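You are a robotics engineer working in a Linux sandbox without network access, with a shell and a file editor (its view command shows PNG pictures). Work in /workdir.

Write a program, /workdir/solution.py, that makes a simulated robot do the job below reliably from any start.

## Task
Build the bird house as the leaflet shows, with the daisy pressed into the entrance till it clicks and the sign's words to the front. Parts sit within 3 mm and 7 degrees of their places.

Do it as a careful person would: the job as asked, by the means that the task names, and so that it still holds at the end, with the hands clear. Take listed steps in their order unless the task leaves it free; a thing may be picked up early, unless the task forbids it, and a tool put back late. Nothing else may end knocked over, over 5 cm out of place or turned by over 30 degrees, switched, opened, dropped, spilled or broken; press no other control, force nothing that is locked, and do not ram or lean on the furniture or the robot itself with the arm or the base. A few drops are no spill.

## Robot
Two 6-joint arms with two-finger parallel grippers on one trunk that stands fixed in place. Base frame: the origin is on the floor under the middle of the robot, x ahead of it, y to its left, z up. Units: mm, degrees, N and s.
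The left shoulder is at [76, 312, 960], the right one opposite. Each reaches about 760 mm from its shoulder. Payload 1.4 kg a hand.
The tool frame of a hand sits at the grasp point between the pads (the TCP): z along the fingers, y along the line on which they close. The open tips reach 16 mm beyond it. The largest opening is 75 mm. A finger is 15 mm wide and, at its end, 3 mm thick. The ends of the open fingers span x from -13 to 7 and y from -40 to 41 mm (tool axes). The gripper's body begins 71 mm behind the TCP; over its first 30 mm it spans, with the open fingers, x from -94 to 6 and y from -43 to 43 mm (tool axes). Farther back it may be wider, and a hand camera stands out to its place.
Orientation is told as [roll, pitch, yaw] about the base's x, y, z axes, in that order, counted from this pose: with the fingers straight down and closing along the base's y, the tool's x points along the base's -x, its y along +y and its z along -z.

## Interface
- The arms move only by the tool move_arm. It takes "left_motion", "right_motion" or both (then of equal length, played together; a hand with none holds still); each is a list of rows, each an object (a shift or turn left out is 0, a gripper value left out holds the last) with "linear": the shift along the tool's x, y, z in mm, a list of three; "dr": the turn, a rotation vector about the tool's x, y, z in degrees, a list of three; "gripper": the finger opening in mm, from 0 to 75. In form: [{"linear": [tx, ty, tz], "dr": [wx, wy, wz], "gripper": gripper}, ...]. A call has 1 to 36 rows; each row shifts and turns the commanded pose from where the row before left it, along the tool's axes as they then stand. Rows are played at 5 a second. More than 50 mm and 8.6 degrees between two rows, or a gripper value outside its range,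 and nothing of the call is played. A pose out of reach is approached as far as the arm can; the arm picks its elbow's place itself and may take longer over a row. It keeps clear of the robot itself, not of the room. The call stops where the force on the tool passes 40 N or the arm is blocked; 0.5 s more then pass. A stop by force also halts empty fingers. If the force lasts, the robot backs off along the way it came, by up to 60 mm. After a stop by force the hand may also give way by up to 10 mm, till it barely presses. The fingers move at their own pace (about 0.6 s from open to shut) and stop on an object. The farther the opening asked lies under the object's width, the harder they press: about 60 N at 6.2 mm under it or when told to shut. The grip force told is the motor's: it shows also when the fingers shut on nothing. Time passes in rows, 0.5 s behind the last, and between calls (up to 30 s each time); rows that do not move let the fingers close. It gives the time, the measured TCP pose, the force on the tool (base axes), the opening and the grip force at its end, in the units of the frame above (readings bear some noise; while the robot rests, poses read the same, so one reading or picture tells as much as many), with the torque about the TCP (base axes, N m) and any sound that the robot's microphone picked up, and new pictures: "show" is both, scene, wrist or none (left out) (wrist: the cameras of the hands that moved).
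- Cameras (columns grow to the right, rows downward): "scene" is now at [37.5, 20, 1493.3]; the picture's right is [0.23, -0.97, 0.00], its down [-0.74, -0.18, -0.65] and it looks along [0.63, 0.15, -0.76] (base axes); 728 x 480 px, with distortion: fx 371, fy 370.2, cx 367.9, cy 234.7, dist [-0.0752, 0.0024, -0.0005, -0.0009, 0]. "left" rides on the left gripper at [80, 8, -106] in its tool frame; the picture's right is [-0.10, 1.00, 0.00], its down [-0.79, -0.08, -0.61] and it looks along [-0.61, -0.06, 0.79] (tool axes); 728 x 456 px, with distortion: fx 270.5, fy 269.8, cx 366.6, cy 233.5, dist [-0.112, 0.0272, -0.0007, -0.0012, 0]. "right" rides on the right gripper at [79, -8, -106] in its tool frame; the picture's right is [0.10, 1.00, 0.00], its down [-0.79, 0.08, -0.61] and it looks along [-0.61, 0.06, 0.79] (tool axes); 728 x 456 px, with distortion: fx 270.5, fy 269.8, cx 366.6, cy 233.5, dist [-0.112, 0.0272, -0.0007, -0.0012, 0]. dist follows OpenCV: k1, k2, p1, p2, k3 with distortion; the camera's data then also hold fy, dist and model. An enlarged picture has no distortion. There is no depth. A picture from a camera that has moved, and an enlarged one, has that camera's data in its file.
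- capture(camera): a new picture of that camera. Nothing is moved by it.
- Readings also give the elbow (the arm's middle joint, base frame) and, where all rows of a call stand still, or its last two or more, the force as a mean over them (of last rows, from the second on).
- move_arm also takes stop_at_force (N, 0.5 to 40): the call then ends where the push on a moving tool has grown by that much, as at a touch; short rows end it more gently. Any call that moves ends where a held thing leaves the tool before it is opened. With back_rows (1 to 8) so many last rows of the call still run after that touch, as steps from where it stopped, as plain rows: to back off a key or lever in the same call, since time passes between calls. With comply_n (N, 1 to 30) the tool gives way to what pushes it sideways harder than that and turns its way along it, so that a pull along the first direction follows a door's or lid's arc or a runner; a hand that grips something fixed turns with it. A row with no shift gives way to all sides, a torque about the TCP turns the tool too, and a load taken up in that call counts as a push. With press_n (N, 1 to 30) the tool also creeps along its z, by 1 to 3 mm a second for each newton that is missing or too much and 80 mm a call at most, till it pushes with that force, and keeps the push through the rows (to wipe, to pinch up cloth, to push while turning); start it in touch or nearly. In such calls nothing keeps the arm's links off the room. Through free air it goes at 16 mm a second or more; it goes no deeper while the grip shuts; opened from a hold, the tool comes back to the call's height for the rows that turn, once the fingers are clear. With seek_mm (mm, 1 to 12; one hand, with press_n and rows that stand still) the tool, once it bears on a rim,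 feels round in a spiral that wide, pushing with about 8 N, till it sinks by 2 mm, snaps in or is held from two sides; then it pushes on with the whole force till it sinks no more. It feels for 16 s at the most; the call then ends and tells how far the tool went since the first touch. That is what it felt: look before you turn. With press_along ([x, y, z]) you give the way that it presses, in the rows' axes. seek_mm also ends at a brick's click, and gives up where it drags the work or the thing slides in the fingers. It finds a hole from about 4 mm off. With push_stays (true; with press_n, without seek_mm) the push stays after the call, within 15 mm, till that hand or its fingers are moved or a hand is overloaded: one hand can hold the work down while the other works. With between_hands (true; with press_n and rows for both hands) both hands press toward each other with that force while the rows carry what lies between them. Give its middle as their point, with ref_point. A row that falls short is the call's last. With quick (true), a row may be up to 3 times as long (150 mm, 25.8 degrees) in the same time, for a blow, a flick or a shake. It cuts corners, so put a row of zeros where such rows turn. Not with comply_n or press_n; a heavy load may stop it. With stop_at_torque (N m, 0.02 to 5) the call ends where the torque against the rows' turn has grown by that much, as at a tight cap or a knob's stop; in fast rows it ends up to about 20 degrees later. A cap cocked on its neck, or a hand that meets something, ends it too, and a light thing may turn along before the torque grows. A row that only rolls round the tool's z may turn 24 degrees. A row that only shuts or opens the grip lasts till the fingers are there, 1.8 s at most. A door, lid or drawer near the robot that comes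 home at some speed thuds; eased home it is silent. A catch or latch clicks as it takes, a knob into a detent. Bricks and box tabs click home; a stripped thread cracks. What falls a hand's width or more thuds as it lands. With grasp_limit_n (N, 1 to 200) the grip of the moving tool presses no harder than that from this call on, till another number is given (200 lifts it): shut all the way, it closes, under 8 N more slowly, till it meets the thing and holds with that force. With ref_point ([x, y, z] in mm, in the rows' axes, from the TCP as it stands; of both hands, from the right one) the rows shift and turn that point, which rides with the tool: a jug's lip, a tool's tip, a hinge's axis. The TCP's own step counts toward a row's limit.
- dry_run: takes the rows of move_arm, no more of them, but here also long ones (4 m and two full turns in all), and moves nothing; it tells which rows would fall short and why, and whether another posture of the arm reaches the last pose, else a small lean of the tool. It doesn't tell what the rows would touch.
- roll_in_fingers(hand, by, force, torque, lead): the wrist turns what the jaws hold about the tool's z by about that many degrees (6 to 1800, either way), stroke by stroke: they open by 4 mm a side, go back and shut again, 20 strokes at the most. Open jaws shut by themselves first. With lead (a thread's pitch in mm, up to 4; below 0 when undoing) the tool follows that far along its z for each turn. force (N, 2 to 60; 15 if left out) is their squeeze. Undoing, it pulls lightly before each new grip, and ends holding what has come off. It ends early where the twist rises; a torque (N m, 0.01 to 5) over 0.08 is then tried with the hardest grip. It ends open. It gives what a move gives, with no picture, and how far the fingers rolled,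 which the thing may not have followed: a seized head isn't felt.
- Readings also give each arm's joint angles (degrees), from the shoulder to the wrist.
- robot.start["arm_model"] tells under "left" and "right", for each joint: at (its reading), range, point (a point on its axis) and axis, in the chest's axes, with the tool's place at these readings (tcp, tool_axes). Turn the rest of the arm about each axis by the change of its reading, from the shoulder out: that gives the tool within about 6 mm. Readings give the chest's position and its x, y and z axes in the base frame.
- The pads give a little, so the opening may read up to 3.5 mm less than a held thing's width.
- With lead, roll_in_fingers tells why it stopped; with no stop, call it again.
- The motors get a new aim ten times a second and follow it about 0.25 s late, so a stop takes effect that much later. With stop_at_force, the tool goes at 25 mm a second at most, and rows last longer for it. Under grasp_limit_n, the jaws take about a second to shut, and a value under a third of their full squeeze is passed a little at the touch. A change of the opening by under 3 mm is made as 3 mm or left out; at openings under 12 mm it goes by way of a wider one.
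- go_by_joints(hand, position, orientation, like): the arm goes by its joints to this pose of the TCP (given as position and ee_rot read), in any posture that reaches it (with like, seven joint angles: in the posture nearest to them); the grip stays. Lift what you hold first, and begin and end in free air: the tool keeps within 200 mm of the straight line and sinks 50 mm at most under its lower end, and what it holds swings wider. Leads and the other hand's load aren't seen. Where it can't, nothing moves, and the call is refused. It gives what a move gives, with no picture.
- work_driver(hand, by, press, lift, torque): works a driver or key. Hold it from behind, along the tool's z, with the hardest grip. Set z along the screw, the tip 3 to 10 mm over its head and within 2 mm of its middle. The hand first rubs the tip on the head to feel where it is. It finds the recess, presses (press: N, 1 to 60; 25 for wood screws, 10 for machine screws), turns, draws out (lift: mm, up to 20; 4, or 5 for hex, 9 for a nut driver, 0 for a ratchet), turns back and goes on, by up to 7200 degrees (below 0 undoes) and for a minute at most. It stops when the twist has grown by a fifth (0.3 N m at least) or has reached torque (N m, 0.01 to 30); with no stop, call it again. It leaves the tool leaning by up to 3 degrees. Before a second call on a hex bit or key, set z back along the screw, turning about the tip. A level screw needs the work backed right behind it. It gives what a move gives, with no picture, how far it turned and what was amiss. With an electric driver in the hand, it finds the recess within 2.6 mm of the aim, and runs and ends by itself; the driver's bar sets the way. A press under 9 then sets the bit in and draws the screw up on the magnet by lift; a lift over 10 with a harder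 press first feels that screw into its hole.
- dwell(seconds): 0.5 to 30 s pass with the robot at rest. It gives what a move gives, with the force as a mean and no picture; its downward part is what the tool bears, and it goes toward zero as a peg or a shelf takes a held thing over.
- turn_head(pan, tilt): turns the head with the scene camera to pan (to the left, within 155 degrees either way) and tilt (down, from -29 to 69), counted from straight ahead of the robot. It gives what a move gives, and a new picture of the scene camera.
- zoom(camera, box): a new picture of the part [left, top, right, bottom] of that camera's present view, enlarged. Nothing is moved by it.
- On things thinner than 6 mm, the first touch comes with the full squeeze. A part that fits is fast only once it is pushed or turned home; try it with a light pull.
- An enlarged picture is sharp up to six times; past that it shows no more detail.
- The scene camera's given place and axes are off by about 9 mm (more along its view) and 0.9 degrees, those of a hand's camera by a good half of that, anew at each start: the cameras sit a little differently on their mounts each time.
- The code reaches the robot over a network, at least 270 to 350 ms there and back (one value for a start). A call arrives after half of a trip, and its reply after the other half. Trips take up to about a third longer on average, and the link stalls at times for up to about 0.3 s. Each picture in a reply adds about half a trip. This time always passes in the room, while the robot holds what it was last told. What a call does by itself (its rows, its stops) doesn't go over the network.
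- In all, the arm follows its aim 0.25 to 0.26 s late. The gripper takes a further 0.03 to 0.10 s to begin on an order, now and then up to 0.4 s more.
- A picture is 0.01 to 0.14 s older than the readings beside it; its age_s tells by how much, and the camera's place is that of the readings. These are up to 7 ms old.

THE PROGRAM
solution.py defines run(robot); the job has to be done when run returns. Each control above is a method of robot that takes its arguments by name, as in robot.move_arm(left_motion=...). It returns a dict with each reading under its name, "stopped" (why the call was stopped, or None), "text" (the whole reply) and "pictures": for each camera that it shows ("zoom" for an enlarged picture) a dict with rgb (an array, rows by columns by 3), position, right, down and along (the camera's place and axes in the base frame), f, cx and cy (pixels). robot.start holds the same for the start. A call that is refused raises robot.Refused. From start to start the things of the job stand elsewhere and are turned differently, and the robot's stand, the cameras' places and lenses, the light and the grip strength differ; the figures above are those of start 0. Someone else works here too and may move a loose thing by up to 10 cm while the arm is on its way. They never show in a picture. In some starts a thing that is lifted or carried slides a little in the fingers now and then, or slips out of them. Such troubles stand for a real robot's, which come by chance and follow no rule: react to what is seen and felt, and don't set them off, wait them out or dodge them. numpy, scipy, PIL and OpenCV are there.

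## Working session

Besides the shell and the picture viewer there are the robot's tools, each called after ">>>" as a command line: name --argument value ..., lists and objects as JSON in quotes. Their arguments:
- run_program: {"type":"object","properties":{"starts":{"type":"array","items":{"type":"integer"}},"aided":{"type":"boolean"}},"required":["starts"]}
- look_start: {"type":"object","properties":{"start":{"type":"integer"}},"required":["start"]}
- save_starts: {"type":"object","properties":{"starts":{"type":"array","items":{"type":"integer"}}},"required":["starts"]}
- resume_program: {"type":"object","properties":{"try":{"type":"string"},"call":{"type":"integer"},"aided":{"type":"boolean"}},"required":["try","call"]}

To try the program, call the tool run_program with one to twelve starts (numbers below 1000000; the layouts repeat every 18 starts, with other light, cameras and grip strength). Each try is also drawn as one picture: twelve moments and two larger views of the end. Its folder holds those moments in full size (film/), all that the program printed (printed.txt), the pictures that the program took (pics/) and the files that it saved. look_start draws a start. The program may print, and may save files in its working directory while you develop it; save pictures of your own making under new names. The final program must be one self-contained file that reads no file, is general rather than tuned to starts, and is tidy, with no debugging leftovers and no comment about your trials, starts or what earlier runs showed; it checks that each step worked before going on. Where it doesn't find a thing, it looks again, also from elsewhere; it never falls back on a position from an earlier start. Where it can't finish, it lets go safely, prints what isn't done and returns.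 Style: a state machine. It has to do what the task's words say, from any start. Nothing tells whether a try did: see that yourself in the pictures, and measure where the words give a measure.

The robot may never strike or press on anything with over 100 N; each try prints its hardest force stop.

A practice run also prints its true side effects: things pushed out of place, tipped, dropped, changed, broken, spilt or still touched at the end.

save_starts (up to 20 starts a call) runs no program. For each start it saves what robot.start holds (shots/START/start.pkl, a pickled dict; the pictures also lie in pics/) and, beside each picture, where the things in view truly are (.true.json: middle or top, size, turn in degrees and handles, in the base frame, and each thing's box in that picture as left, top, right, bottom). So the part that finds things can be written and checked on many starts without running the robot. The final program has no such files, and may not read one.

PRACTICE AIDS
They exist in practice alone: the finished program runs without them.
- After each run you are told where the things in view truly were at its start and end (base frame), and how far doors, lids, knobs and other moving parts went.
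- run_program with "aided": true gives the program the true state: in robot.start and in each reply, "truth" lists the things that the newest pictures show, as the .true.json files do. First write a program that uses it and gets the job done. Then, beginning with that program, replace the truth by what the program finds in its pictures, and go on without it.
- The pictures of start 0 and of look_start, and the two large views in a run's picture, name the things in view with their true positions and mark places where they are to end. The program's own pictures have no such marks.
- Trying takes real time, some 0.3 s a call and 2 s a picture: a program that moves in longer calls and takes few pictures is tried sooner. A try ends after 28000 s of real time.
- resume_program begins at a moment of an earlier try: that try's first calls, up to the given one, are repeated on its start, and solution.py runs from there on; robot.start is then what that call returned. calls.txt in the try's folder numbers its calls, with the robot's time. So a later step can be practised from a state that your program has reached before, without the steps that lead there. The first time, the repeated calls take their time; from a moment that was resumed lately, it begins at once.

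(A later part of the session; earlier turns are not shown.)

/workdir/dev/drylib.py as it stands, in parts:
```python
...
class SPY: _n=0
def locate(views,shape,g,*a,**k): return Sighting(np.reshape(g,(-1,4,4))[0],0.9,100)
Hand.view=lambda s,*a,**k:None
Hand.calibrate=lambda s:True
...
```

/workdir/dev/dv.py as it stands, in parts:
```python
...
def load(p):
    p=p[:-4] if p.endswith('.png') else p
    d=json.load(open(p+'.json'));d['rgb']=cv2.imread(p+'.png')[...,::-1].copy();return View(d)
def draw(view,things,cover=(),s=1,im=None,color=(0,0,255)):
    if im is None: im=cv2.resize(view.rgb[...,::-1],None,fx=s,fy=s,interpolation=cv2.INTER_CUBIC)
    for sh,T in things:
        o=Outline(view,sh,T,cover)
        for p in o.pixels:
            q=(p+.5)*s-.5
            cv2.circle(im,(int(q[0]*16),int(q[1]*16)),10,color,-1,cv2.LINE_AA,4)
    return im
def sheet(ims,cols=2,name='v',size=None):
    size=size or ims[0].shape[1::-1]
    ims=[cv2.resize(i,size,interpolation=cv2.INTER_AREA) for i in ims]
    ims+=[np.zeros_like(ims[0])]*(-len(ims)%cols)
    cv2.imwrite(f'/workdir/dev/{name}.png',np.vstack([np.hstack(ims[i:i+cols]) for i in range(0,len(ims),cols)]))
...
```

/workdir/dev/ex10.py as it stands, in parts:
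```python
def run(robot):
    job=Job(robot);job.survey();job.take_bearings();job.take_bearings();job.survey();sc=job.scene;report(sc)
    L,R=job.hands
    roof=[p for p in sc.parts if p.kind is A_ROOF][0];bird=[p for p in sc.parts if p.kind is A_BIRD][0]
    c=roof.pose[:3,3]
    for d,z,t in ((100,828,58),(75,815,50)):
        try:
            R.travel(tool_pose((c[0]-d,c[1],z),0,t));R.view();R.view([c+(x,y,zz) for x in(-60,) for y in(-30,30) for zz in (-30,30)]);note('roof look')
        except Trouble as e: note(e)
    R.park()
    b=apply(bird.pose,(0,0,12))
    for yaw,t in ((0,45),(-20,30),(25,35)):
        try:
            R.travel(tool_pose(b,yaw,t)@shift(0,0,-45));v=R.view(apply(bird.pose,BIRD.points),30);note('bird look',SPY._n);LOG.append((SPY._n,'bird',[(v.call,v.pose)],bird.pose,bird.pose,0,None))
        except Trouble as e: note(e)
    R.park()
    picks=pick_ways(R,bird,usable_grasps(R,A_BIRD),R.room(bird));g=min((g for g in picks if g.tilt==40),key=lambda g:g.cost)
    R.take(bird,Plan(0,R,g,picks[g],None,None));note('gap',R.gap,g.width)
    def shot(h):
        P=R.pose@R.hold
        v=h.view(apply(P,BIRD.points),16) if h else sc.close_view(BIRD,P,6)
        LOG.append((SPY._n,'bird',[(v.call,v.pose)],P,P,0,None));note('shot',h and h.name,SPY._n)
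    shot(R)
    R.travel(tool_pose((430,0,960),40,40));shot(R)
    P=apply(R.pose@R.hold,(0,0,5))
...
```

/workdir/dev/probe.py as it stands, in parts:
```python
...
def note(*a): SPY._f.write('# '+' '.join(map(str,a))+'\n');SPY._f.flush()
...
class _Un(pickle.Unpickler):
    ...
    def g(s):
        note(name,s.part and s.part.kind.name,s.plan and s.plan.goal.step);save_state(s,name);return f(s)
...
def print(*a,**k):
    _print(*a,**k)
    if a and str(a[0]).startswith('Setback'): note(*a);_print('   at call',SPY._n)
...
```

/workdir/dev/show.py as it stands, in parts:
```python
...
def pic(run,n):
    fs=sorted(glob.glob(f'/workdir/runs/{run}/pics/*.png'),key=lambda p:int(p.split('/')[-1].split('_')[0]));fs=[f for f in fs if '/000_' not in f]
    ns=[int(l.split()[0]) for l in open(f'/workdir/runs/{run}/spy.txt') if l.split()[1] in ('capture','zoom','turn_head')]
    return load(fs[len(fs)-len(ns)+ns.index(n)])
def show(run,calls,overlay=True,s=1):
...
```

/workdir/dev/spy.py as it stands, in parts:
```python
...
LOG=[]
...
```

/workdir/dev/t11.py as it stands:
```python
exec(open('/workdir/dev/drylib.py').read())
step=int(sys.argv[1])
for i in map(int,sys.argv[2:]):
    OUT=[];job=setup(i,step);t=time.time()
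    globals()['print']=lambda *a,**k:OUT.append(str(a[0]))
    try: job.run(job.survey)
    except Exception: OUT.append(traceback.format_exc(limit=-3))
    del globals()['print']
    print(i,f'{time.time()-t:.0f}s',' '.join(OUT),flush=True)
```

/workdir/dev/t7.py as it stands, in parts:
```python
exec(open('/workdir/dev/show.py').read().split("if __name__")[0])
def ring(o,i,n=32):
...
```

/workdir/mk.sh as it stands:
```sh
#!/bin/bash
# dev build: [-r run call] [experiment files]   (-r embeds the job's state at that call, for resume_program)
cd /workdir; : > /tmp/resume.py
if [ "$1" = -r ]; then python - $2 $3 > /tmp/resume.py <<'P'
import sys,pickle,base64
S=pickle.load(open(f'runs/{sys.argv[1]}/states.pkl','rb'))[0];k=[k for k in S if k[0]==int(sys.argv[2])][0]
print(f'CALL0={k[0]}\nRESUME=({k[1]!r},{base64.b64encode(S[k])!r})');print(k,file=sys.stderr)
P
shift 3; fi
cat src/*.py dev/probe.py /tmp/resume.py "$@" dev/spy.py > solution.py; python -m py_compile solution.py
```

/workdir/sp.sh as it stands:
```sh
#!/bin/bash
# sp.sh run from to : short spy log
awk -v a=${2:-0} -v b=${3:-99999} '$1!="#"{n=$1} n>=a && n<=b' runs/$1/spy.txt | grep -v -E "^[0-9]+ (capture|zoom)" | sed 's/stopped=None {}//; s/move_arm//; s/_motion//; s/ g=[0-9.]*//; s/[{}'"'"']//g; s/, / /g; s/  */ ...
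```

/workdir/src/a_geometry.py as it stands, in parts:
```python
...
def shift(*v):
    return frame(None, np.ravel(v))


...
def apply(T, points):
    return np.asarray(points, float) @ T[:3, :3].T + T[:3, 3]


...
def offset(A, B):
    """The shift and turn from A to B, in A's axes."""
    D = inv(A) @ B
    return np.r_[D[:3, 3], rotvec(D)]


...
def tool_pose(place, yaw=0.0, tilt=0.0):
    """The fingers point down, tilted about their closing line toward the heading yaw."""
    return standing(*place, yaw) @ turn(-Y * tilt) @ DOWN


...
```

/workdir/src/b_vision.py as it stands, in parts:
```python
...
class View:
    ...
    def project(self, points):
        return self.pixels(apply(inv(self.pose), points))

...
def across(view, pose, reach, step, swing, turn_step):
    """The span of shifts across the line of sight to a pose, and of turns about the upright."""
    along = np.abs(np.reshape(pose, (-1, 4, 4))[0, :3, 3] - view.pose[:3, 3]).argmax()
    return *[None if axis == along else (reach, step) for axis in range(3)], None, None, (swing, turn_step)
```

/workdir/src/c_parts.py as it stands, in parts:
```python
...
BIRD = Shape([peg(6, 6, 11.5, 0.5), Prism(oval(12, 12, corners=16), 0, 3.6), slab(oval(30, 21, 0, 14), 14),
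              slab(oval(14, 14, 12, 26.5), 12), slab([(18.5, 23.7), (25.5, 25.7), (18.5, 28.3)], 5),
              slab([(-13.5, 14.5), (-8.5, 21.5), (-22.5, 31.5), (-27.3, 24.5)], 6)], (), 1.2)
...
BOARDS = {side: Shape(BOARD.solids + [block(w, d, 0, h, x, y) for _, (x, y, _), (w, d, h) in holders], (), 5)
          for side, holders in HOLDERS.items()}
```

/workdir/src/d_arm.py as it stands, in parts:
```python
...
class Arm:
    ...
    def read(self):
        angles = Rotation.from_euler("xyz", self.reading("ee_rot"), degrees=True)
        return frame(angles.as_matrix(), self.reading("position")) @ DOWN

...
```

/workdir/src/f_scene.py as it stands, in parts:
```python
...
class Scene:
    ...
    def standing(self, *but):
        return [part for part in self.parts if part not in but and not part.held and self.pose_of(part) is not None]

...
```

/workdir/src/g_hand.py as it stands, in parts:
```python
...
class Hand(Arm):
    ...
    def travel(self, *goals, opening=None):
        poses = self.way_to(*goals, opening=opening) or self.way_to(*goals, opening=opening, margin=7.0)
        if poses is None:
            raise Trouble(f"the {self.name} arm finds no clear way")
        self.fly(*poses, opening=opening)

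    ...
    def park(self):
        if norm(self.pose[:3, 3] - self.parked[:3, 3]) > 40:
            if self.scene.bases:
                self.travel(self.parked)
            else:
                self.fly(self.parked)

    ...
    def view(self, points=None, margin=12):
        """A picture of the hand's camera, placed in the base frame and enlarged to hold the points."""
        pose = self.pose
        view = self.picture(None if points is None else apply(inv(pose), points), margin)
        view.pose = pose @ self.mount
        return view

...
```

```bash
cd /workdir; cat /tmp/a0; tail -25 runs/021_start0/spy.txt | cut -c1-150; cat > dev/t13.py <<'E'
exec(open('/workdir/dev/show.py').read().split("if __"+"name")[0])
run=sys.argv[1];ims=[]
for c in map(int,sys.argv[3:]):
    v=pic(run,c);ims.append(np.uint8(255*(v.rgb[...,::-1]/255)**float(sys.argv[2])));cv2.putText(ims[-1],str(c),(5,20),0,.7,(255,255,255),2)
sheet(ims,2,size=(728,456))
E
cp dev/t13.py dev/gam.py; python dev/gam.py 021_start0 0.5 $(awk '$1>50 && ($2=="zoom"){print $1}' runs/021_start0/spy.txt)
```

```text
1 5s dai:R30/-10 Traceback (most recent call last):
  File "/workdir/src/g_hand.py", line 138, in find
    spread, base = (4, 4, 4, 1.2, 1.2, 3), name and self.sight_base(views[::-1], name, self.scene.bases[name])
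                                                    ~~~~~~~~~~~~~~~^^^^^^^^^^^^^^^^^^^^^^^^^^^^^^^^^^^^^^^^^^^
  File "/workdir/src/g_hand.py", line 126, in sight_base
    spread, span = (5, 5, 3, 0.7, 0.7, 2), across(views[0], pose, 12, 1, 4, 1)
                                           ~~~~~~^^^^^^^^^^^^^^^^^^^^^^^^^^^^^
  File "/workdir/src/b_vision.py", line 224, in across
    along = np.abs(np.reshape(pose, (-1, 4, 4))[0, :3, 3] - view.pose[:3, 3]).argmax()
                                                            ^^^^^^^^^
AttributeError: 'NoneType' object has no attribute 'pose'

13 4s dai:R30/-20 Traceback (most recent call last):
  File "/workdir/src/g_hand.py", line 138, in find
    spread, base = (4, 4, 4, 1.2, 1.2, 3), name and self.sight_base(views[::-1], name, self.scene.bases[name])
                                                    ~~~~~~~~~~~~~~~^^^^^^^^^^^^^^^^^^^^^^^^^^^^^^^^^^^^^^^^^^^
  File "/workdir/src/g_hand.py", line 126, in sight_base
    spread, span = (5, 5, 3, 0.7, 0.7, 2), across(views[0], pose, 12, 1, 4, 1)
                                           ~~~~~~^^^^^^^^^^^^^^^^^^^^^^^^^^^^^
  File "/workdir/src/b_vision.py", line 224, in across
    along = np.abs(np.reshape(pose, (-1, 4, 4))[0, :3, 3] - view.pose[:3, 3]).argmax()
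                                                            ^^^^^^^^^
AttributeError: 'NoneType' object has no attribute 'pose'

4 5s dai:R30/-10 Traceback (most recent call last):
  File "/workdir/src/g_hand.py", line 138, in find
    spread, base = (4, 4, 4, 1.2, 1.2, 3), name and self.sight_base(views[::-1], name, self.scene.bases[name])
                                                    ~~~~~~~~~~~~~~~^^^^^^^^^^^^^^^^^^^^^^^^^^^^^^^^^^^^^^^^^^^
  File "/workdir/src/g_hand.py", line 126, in sight_base
    spread, span = (5, 5, 3, 0.7, 0.7, 2), across(views[0], pose, 12, 1, 4, 1)
                                           ~~~~~~^^^^^^^^^^^^^^^^^^^^^^^^^^^^^
  File "/workdir/src/b_vision.py", line 224, in across
    along = np.abs(np.reshape(pose, (-1, 4, 4))[0, :3, 3] - view.pose[:3, 3]).argmax()
                                                            ^^^^^^^^^
AttributeError: 'NoneType' object has no attribute 'pose'

15 5s dai:R30/-10 Traceback (most recent call last):
  File "/workdir/src/g_hand.py", line 138, in find
    spread, base = (4, 4, 4, 1.2, 1.2, 3), name and self.sight_base(views[::-1], name, self.scene.bases[name])
                                                    ~~~~~~~~~~~~~~~^^^^^^^^^^^^^^^^^^^^^^^^^^^^^^^^^^^^^^^^^^^
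  File "/workdir/src/g_hand.py", line 126, in sight_base
    spread, span = (5, 5, 3, 0.7, 0.7, 2), across(views[0], pose, 12, 1, 4, 1)
                                           ~~~~~~^^^^^^^^^^^^^^^^^^^^^^^^^^^^^
  File "/workdir/src/b_vision.py", line 224, in across
    along = np.abs(np.reshape(pose, (-1, 4, 4))[0, :3, 3] - view.pose[:3, 3]).argmax()
                                                            ^^^^^^^^^
AttributeError: 'NoneType' object has no attribute 'pose'

16 4s dai:R30/-20 Traceback (most recent call last):
  File "/workdir/src/g_hand.py", line 138, in find
    spread, base = (4, 4, 4, 1.2, 1.2, 3), name and self.sight_base(views[::-1], name, self.scene.bases[name])
                                                    ~~~~~~~~~~~~~~~^^^^^^^^^^^^^^^^^^^^^^^^^^^^^^^^^^^^^^^^^^^
  File "/workdir/src/g_hand.py", line 126, in sight_base
    spread, span = (5, 5, 3, 0.7, 0.7, 2), across(views[0], pose, 12, 1, 4, 1)
                                           ~~~~~~^^^^^^^^^^^^^^^^^^^^^^^^^^^^^
  File "/workdir/src/b_vision.py", line 224, in across
    along = np.abs(np.reshape(pose, (-1, 4, 4))[0, :3, 3] - view.pose[:3, 3]).argmax()
                                                            ^^^^^^^^^
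AttributeError: 'NoneType' object has no attribute 'pose'

17 5s dai:R30/-10 Traceback (most recent call last):
  File "/workdir/src/g_hand.py", line 138, in find
    spread, base = (4, 4, 4, 1.2, 1.2, 3), name and self.sight_base(views[::-1], name, self.scene.bases[name])
                                                    ~~~~~~~~~~~~~~~^^^^^^^^^^^^^^^^^^^^^^^^^^^^^^^^^^^^^^^^^^^
  File "/workdir/src/g_hand.py", line 126, in sight_base
    spread, span = (5, 5, 3, 0.7, 0.7, 2), across(views[0], pose, 12, 1, 4, 1)
                                           ~~~~~~^^^^^^^^^^^^^^^^^^^^^^^^^^^^^
  File "/workdir/src/b_vision.py", line 224, in across
    along = np.abs(np.reshape(pose, (-1, 4, 4))[0, :3, 3] - view.pose[:3, 3]).argmax()
                                                            ^^^^^^^^^
AttributeError: 'NoneType' object has no attribute 'pose'

48 move_arm {'right_motion': 9} t=84.5 p=[187.6, -520.0, 1020.8] r=[-0.4, 1.3, -54.5] f=[1.8, -2.5, 0.9] gap=74.6 g=0.1 stopped=None {}
# survey None None
49 turn_head {'pan': 0.0, 'tilt': 52} t=85.8 p=[187.8, -520.2, 1020.7] r=[-0.4, 1.3, -54.4] f=[0.1, -0.6, -0.2] gap=74.6 g=0.1 stopped=None {}
50 zoom {'camera': 'scene', 'box': [272, 223, 427, 325]}
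51 move_arm {'right_motion': 36} t=95.0 p=[483.3, -187.4, 858.7] r=[-0.5, -57.5, 0.9] f=[-3.4, -1.5, 1.7] gap=74.6 g=0.0 stopped=None {}
52 move_arm {'right_motion': 3} t=96.5 p=[481.9, -187.6, 829.2] r=[-0.5, -57.5, 1.0] f=[-1.7, -0.3, 0.4] gap=74.6 g=0.1 stopped=None {}
53 capture {'camera': 'right'}
54 zoom {'camera': 'right', 'box': [262, 145, 460, 268]}
# roof look
55 move_arm {'right_motion': 4} t=99.2 p=[506.1, -187.0, 816.5] r=[-0.7, -49.7, 0.9] f=[0.2, 0.7, -0.5] gap=74.6 g=0.0 stopped=None {}
56 capture {'camera': 'right'}
57 zoom {'camera': 'right', 'box': [248, 164, 469, 303]}
# roof look
58 move_arm {'right_motion': 36} t=108.6 p=[251.0, -520.2, 988.6] r=[-2.6, -5.9, -45.7] f=[-1.0, 3.3, -1.6] gap=74.6 g=0.0 stopped=None {}
59 move_arm {'right_motion': 5} t=110.5 p=[188.0, -519.8, 1021.0] r=[-0.4, 1.3, -54.5] f=[-0.1, 0.5, -1.3] gap=74.6 g=0.1 stopped=None {}
60 move_arm {'right_motion': 31} t=117.8 p=[557.6, -331.9, 812.3] r=[-0.1, -44.2, 0.3] f=[-0.6, 0.1, 0.2] gap=74.6 g=0.2 stopped=None {}
61 zoom {'camera': 'right', 'box': [261, 116, 468, 245]}
# bird look 61
62 move_arm {'right_motion': 10} t=121.2 p=[567.9, -324.1, 819.5] r=[-0.4, -29.1, -19.4] f=[-1.5, -0.6, 1.0] gap=74.6 g=0.2 stopped=None {}
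63 zoom {'camera': 'right', 'box': [263, 120, 468, 248]}
# bird look 63
64 move_arm {'right_motion': 9} t=124.3 p=[564.6, -341.6, 816.7] r=[0.5, -33.7, 24.9] f=[-2.2, 0.4, 2.2] gap=74.6 g=0.0 stopped=None {}
65 zoom {'camera': 'right', 'box': [257, 119, 465, 249]}
# bird look 65
66 move_arm {'right_motion': 26} t=131.0 p=[189.0, -519.6, 1020.6] r=[-0.2, 1.2, -54.2] f=[1.1, -1.4, 0.5] gap=74.6 g=0.1 stopped=None {}
```

View /workdir/dev/v.png

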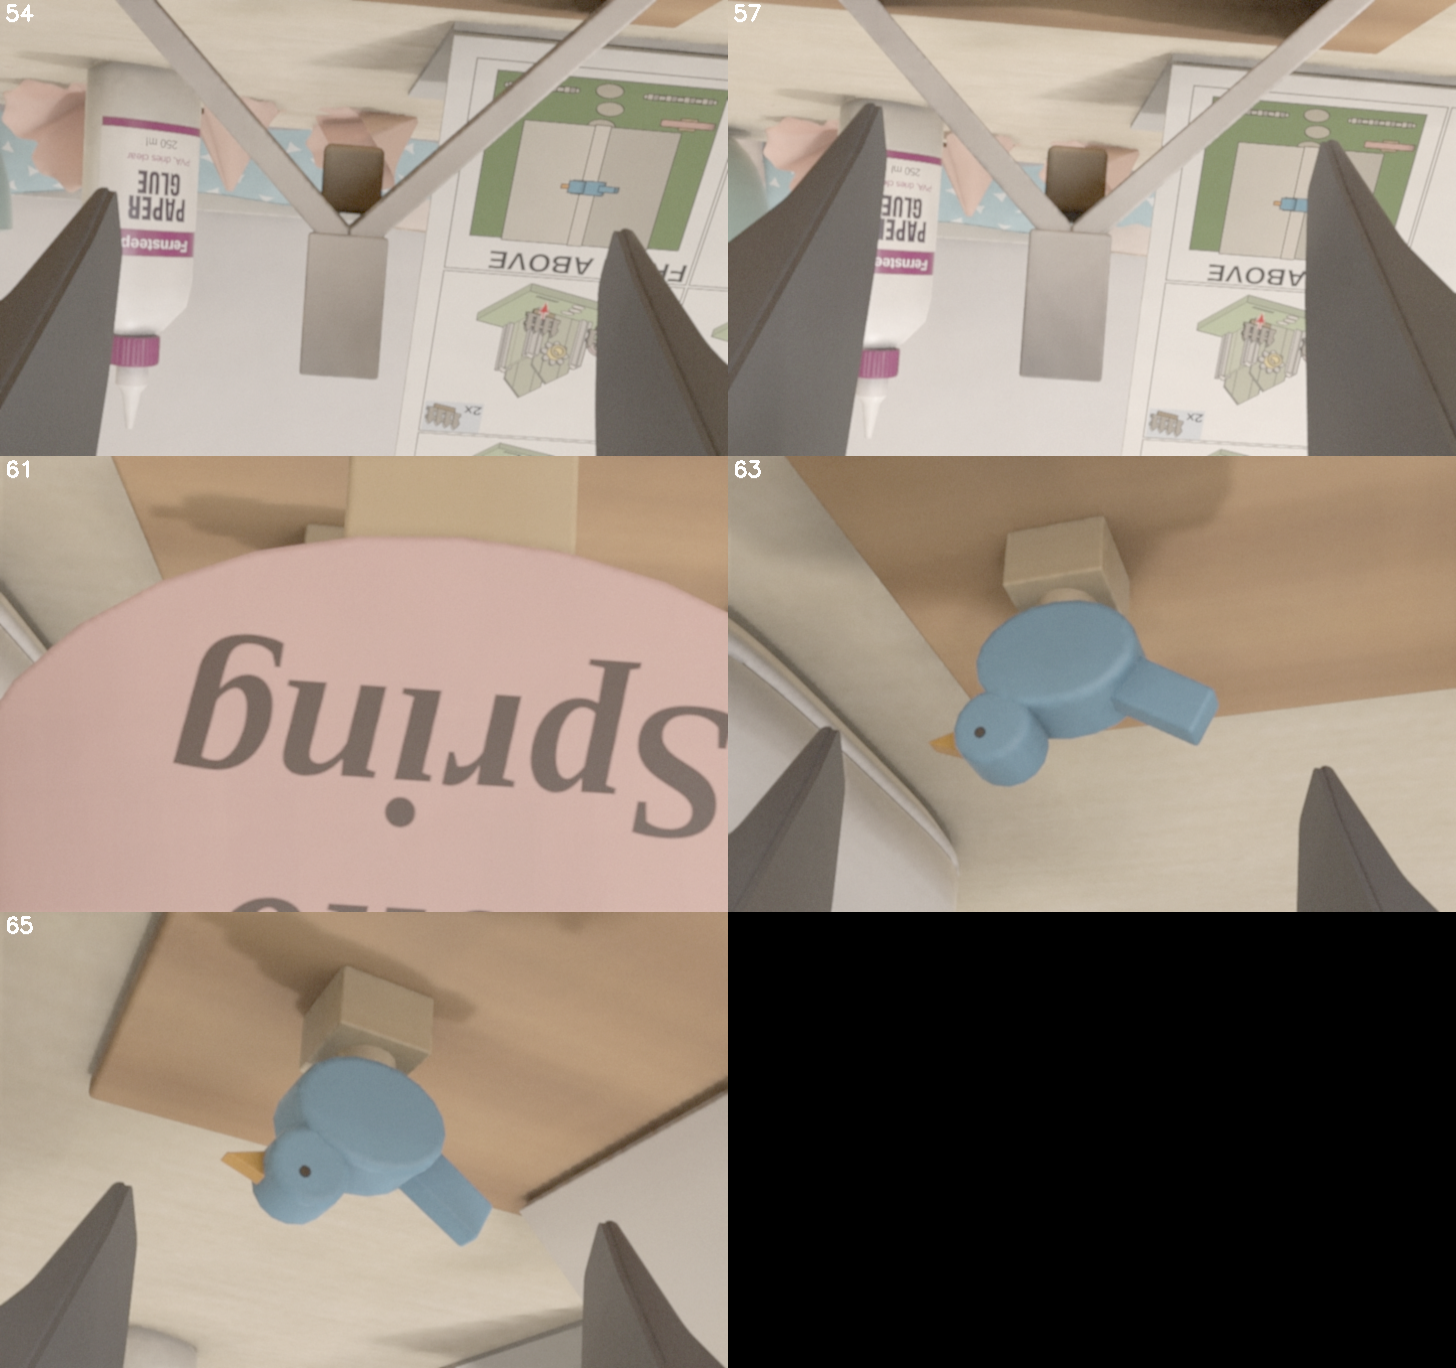

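```bash
cd /workdir; cat dev/t7.py; sed -i 's/^Hand.view=lambda s,\*a,\*\*k:None/Hand.view=lambda s,*a,**k:types.SimpleNamespace(pose=s.pose)/' dev/drylib.py; cat > dev/t13.py <<'E'
exec(open('/workdir/dev/show.py').read().split("if __"+"name")[0])
L=pickle.load(open('runs/021_start0/log.pkl','rb'));ims=[]
for e in L[-2:]:
    v=pic('021_start0',e[2][0][0]);v.pose=e[2][0][1]
    s=locate([v],BIRD,e[3],(4,4,4,1.2,1.2,3),across(v,e[3],12,.7,6,2),[(BOARDS['right'],e[3]@shift(-100,-85,-12))][:0]);print(s.support,s.shown,offset(e[3],s.pose))
    v.rgb=np.uint8(255*(v.rgb/255)**.6);im=draw(v,[(BIRD,s.pose)],s=2);c=(v.project(apply(s.pose,[BIRD.middle]))[0]*2).astype(int)
    ims.append(im[c[1]-330:c[1]+330,c[0]-360:c[0]+360])
sheet(ims,2)
E
python dev/t13.py
```

```text
exec(open('/workdir/dev/show.py').read().split("if __name__")[0])
def ring(o,i,n=32):
    a,b=oval(o,o,corners=n),oval(i,i,corners=n);return np.r_[a,a[:1],b[:1],b[::-1]]
def daisy(top,p0,p1,pl,pw,pr,hole,col,peg):
    return Shape([Prism(ring(24,hole),-peg,0),Prism(ring(col,hole),0,top)]+[Prism(oval(pl,pw,pr,0,16),p0,p1,turn(Z*45*k)) for k in range(8)],(),1.5)
D=pickle.load(open('/tmp/dz.pkl','rb'));L=pickle.load(open(f'/workdir/runs/018_start0/log.pkl','rb'));H=[e for e in L if e[1]=='daisy'][1][6]
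vs=[(asview(D[0][0]),D[0][1],[]),(asview(D[1][0]),D[1][1],[(FINGERS[s],H@shift(0,s*26.5/2,0)) for s in (-1,1)])]
par=dict(top=float(sys.argv[1]),p0=0,p1=4,pl=16,pw=12,pr=19,hole=17,col=30,peg=24-float(sys.argv[1]));ims=[]
def sc(par):
    sh=daisy(**par);r=[locate([v],sh,p,(5,5,5,10,10,10),None,c) for v,p,c in vs];return sum(x.support for x in r),r
best,r=sc(par);print(best)
for st in (.5,.25,.25,.12):
    for k in ('pr','pl','pw','p1','p0','hole'):
        for d in (-st,st):
            while True:
                q=dict(par);q[k]+=d
                if q['p1']<=q['p0']: break
                b,rr=sc(q)
                if b>best+.002: best,par,r=b,q,rr;vs=[(v,x.pose,c) for (v,_,c),x in zip(vs,r)]
                else: break
print(best,par)
for (v,p,c),d in zip(vs,D):
    print(offset(d[1],p));im=v.rgb[...,::-1].copy();draw(v,[(daisy(**par),p)],c,1,im,(0,0,255));ims.append(im)
sheet(ims,2,size=(728,456))
0.41154907305598726 209.78722562397292 [ 3.95 -1.08 -4.61 -0.46 -0.02  2.07]
0.3425186988865068 207.8238736630368 [ 2.05  0.48 -4.66  0.22 -0.45  0.46]
```

View /workdir/dev/v.png

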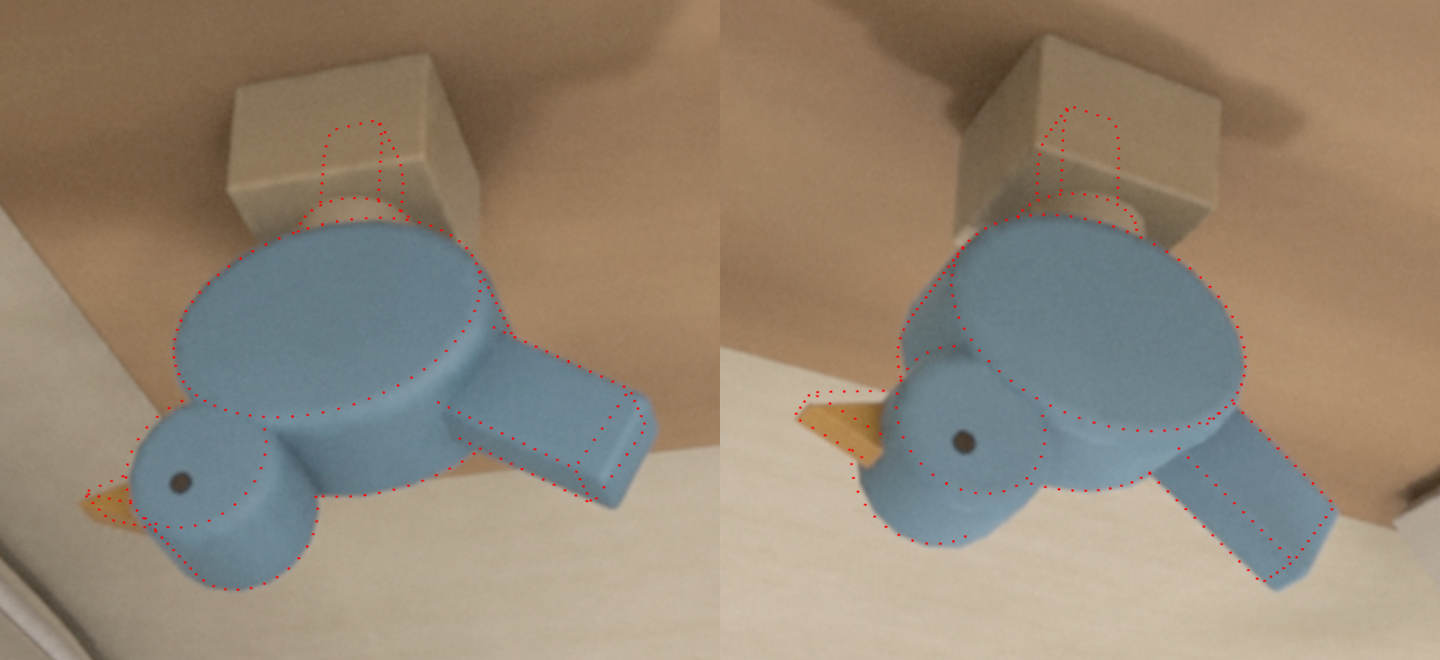

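```bash
cd /workdir; python - <<'E'
s=open('dev/ex10.py').read()
a=s.index("    for d,z,t in");b=s.index("    picks=")
s=s[:a]+'''    for yaw,d,z,t in ((22,100,800,52),(-20,100,790,50)):
        try:
            R.travel(tool_pose(apply(standing(c[0]-45,c[1],z,yaw),(45-d,0,0)),yaw,t));v=R.view([c+(x,y,zz) for x in(-60,40) for y in(-30,30) for zz in (-30,30)]);note('roof look')
            LOG.append((SPY._n,'roof',[(v.call,v.pose)],roof.pose,roof.pose,0,None))
        except Trouble as e: note(e)
    R.park()
'''+s[b:].replace("(g for g in picks if g.tilt==40)","picks")
open('dev/ex10.py','w').write(s)
E
./mk.sh dev/ex10.py; export OMP_NUM_THREADS=1; (timeout 500 python dev/t11.py 8 1 13 4 15 16 17 > /tmp/a0 2>&1 &)
```

```text
(no output)
```

>>> run_program --starts '[0]'

```text
start 0: the program ran to its end; ended at 171 s after 83 calls; force stops 0; side effects: house bird is still touched; picture: runs/022_start0/film.png
truly, at the start (base frame, mm): lawn plate middle [487.0, 36.0, 758.0], turned -91.0 degrees; corner post middle [377.0, 444.0, 812.0], turned -96.0 degrees; corner post middle [370.0, 374.0, 812.0], turned -96.0 degrees; corner post middle [362.0, 304.0, 812.0], turned -96.0 degrees; corner post middle [355.0, 235.0, 812.0], turned -96.0 degrees; side wall middle [462.0, 395.0, 806.0], turned -96.0 degrees; side wall middle [449.0, 265.0, 806.0], turned -96.0 degrees; plain gable middle [572.0, 384.0, 833.0], turned -96.0 degrees; entrance gable middle [558.0, 254.0, 833.0], turned -96.0 degrees; pitched roof middle [573.0, -189.0, 802.0], turned -89.0 degrees; picket fence middle [382.0, -154.0, 782.0], turned -89.0 degrees; picket fence middle [385.0, -254.0, 782.0], turned -89.0 degrees; garden sign middle [467.0, -332.0, 800.0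], turned -89.0 degrees; wooden bird middle [582.0, -333.0, 779.0], turned -89.0 degrees; daisy ring middle [467.0, -214.0, 768.0], turned -94.0 degrees; art brush middle [340.0, -540.0, 755.0], turned -90.0 degrees
truly, at the end (base frame, mm): lawn plate middle [487.0, 36.0, 758.0], turned -91.0 degrees; corner post middle [377.0, 444.0, 812.0], turned -96.0 degrees; corner post middle [370.0, 374.0, 812.0], turned -96.0 degrees; corner post middle [362.0, 304.0, 812.0], turned -96.0 degrees; corner post middle [355.0, 235.0, 812.0], turned -96.0 degrees; side wall middle [462.0, 395.0, 806.0], turned -96.0 degrees; side wall middle [449.0, 265.0, 806.0], turned -96.0 degrees; plain gable middle [572.0, 384.0, 833.0], turned -96.0 degrees; entrance gable middle [558.0, 254.0, 833.0], turned -96.0 degrees; pitched roof middle [573.0, -190.0, 802.0], turned -89.0 degrees; picket fence middle [382.0, -154.0, 782.0], turned -89.0 degrees; garden sign middle [466.0, -332.0, 800.0], turned -89.0 degrees; wooden bird middle [445.0, 1.0, 1102.0], turned 0.0 degrees; daisy ring middle [463.0, -213.0, 768.0], turned -96.0 degrees; roof board middle [494.0, -236.0, 759.0], turned -89.0 degrees; bird house leaflet middle [780.0, 55.0, 883.0], turned -90.0 degrees
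bases {'plate': ([499.2, 38.4], -90.9), 'left': ([488.8, 331.3], -95.8), 'right': ([506.1, -233.1], -88.7)}
   post None (array([367.6, 237.1, 812.4]), -95.7, 0.0)
   post None (array([374.9, 306.9, 812.3]), -95.9, 0.1)
   post None (array([382.2, 376.7, 812.3]), -96.0, 0.1)
   post None (array([389.3, 446.4, 812.2]), -95.9, 0.2)
   side wall None (array([461.8, 268. , 806. ]), -95.9, 0.0)
   side wall None (array([475.2, 397.7, 806. ]), -95.9, 0.0)
   plain gable None (array([584.8, 386.2, 833.1]), -95.9, 0.1)
   entrance gable None (array([571.1, 256.6, 833.1]), -95.9, 0.1)
   daisy None (array([ 480. , -213.1,  764.9]), 40.9, 0.5)
   sign None (array([ 478.1, -330.4,  800.1]), -88.1, 0.4)
   fence None (array([ 393.8, -152.2,  782.3]), -88.6, 0.3)
   fence None (array([ 396.1, -252.2,  782.4]), -88.6, 0.5)
   roof None (array([ 586.2, -188.2,  800.4]), 91.2, 0.7)
   bird None (array([ 594. , -331.8,  778.2]), -86.9, 1.5)
cpu 9.685287797 calls 83 t 170.0
```

```bash
cd /workdir; cat /tmp/a0; ./sp.sh 022_start0 50 99 130; python dev/gam.py 022_start0 0.6 $(awk '$1>50 && ($2=="zoom"){print $1}' runs/022_start0/spy.txt)
```

```text
1 54s dai:R30/-10 ent:L4/70 sig:R48/50 fen:R5/40 fen:L64/40 fen:R5/30 roo:R14/40 Setback: the bird cannot be brought to its place. Setback: the bird cannot be brought to its place. Not done:
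13 24s dai:R30/-20 ent:L4/70 sig:R6/0 fen:R5/30 fen:R64/40 fen:R5/30 roo:R14/30 Setback: the bird cannot be brought to its place. Setback: the bird cannot be brought to its place. Not done:
4 24s dai:R30/-10 ent:L4/70 sig:R6/10 fen:R5/40 fen:R64/40 fen:R5/30 roo:R14/30 bir:R53/40 The bird house is built.
51 right: 36 t=95.2 p=[486.8 -207.9 812.4] r=[-0.1 -51.4 22.3] f=[-0.7 -1.8 3.2] gap=74.6 
52 right: 1 t=96.2 p=[485.8 -208.9 801.9] r=[-0.1 -51.2 22.2] f=[0.5 -0.2 0.8] gap=74.6 
# roof look
54 right: 12 t=100.0 p=[484.6 -168.2 793.9] r=[0.3 -50.0 -19.9] f=[-1.2 -1.8 0.4] gap=74.6 
# roof look
56 right: 36 t=108.9 p=[278.7 -511.6 972.8] r=[-7.2 -7.8 -44.1] f=[-1.9 2.1 -1.1] gap=74.6 
57 right: 8 t=111.4 p=[187.7 -521.2 1019.8] r=[-0.5 1.1 -54.6] f=[0.7 0.1 -0.7] gap=74.6 
58 right: 29 t=118.4 p=[584.0 -331.3 837.4] r=[-0.6 1.5 93.5] f=[1.1 -0.4 1.4] gap=28.3 
61 right: 6 t=121.6 p=[580.3 -332.4 802.9] r=[-0.1 2.1 92.2] f=[-8.1 -0.2 -0.2] gap=28.3 
62 right: 4 t=123.2 p=[581.6 -332.4 790.2] r=[-0.3 2.1 92.2] f=[-2.3 0.5 -0.1] gap=28.3 
63 right: 1 t=124.4 p=[582.3 -332.4 788.3] r=[-0.6 2.5 91.8] f=[6.6 -0.3 -1.7] gap=28.3 
64 right: 1 t=125.6 p=[581.0 -332.9 786.3] r=[-0.4 2.4 91.7] f=[1.4 -0.7 -0.9] gap=13.0 
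65 right: 6 t=127.7 p=[580.4 -332.9 819.7] r=[-0.4 2.4 91.7] f=[1.3 -0.5 -0.7] gap=13.0 
# gap 13.0 14
# shot right 66
67 right: 22 t=133.5 p=[419.8 -2.4 958.5] r=[-0.2 -38.6 40.4] f=[1.4 1.5 -0.4] gap=13.0 
# shot right 68
# the left arm finds no clear way
# the left arm finds no clear way
69 left: 35 t=142.1 p=[425.8 42.0 976.5] r=[1.4 -53.9 -91.1] f=[-2.3 0.8 -0.6] gap=74.9 
# shot left 70
# the left arm finds no clear way
71 left: 21 t=148.1 p=[402.9 41.2 967.5] r=[2.4 -75.9 -62.2] f=[2.7 -0.3 0.0] gap=74.9 
# shot left 72
73 left: 36 t=156.8 p=[201.6 522.4 1015.1] r=[0.6 -2.8 51.8] f=[0.0 -1.8 -0.8] gap=74.9 
74 left: 1 t=157.8 p=[186.5 522.4 1022.1] r=[1.1 -1.0 54.3] f=[0.7 -0.4 -1.9] gap=74.9 
75 right: 9 t=160.4 p=[440.4 0.2 1100.5] r=[2.1 -79.0 38.5] f=[1.6 1.6 0.8] gap=13.0 
# shot None 76
# shot right 77
78 right: 10 t=164.3 p=[441.1 0.1 1102.7] r=[37.3 -89.3 33.0] f=[1.3 0.4 0.6] gap=13.0 
# shot None 79
# shot right 80
81 right: 19 t=170.0 p=[441.1 -0.1 1099.7] r=[15.8 -89.3 -5.4] f=[1.7 1.0 0.5] gap=13.0 
# shot None 82
# shot right 83
```

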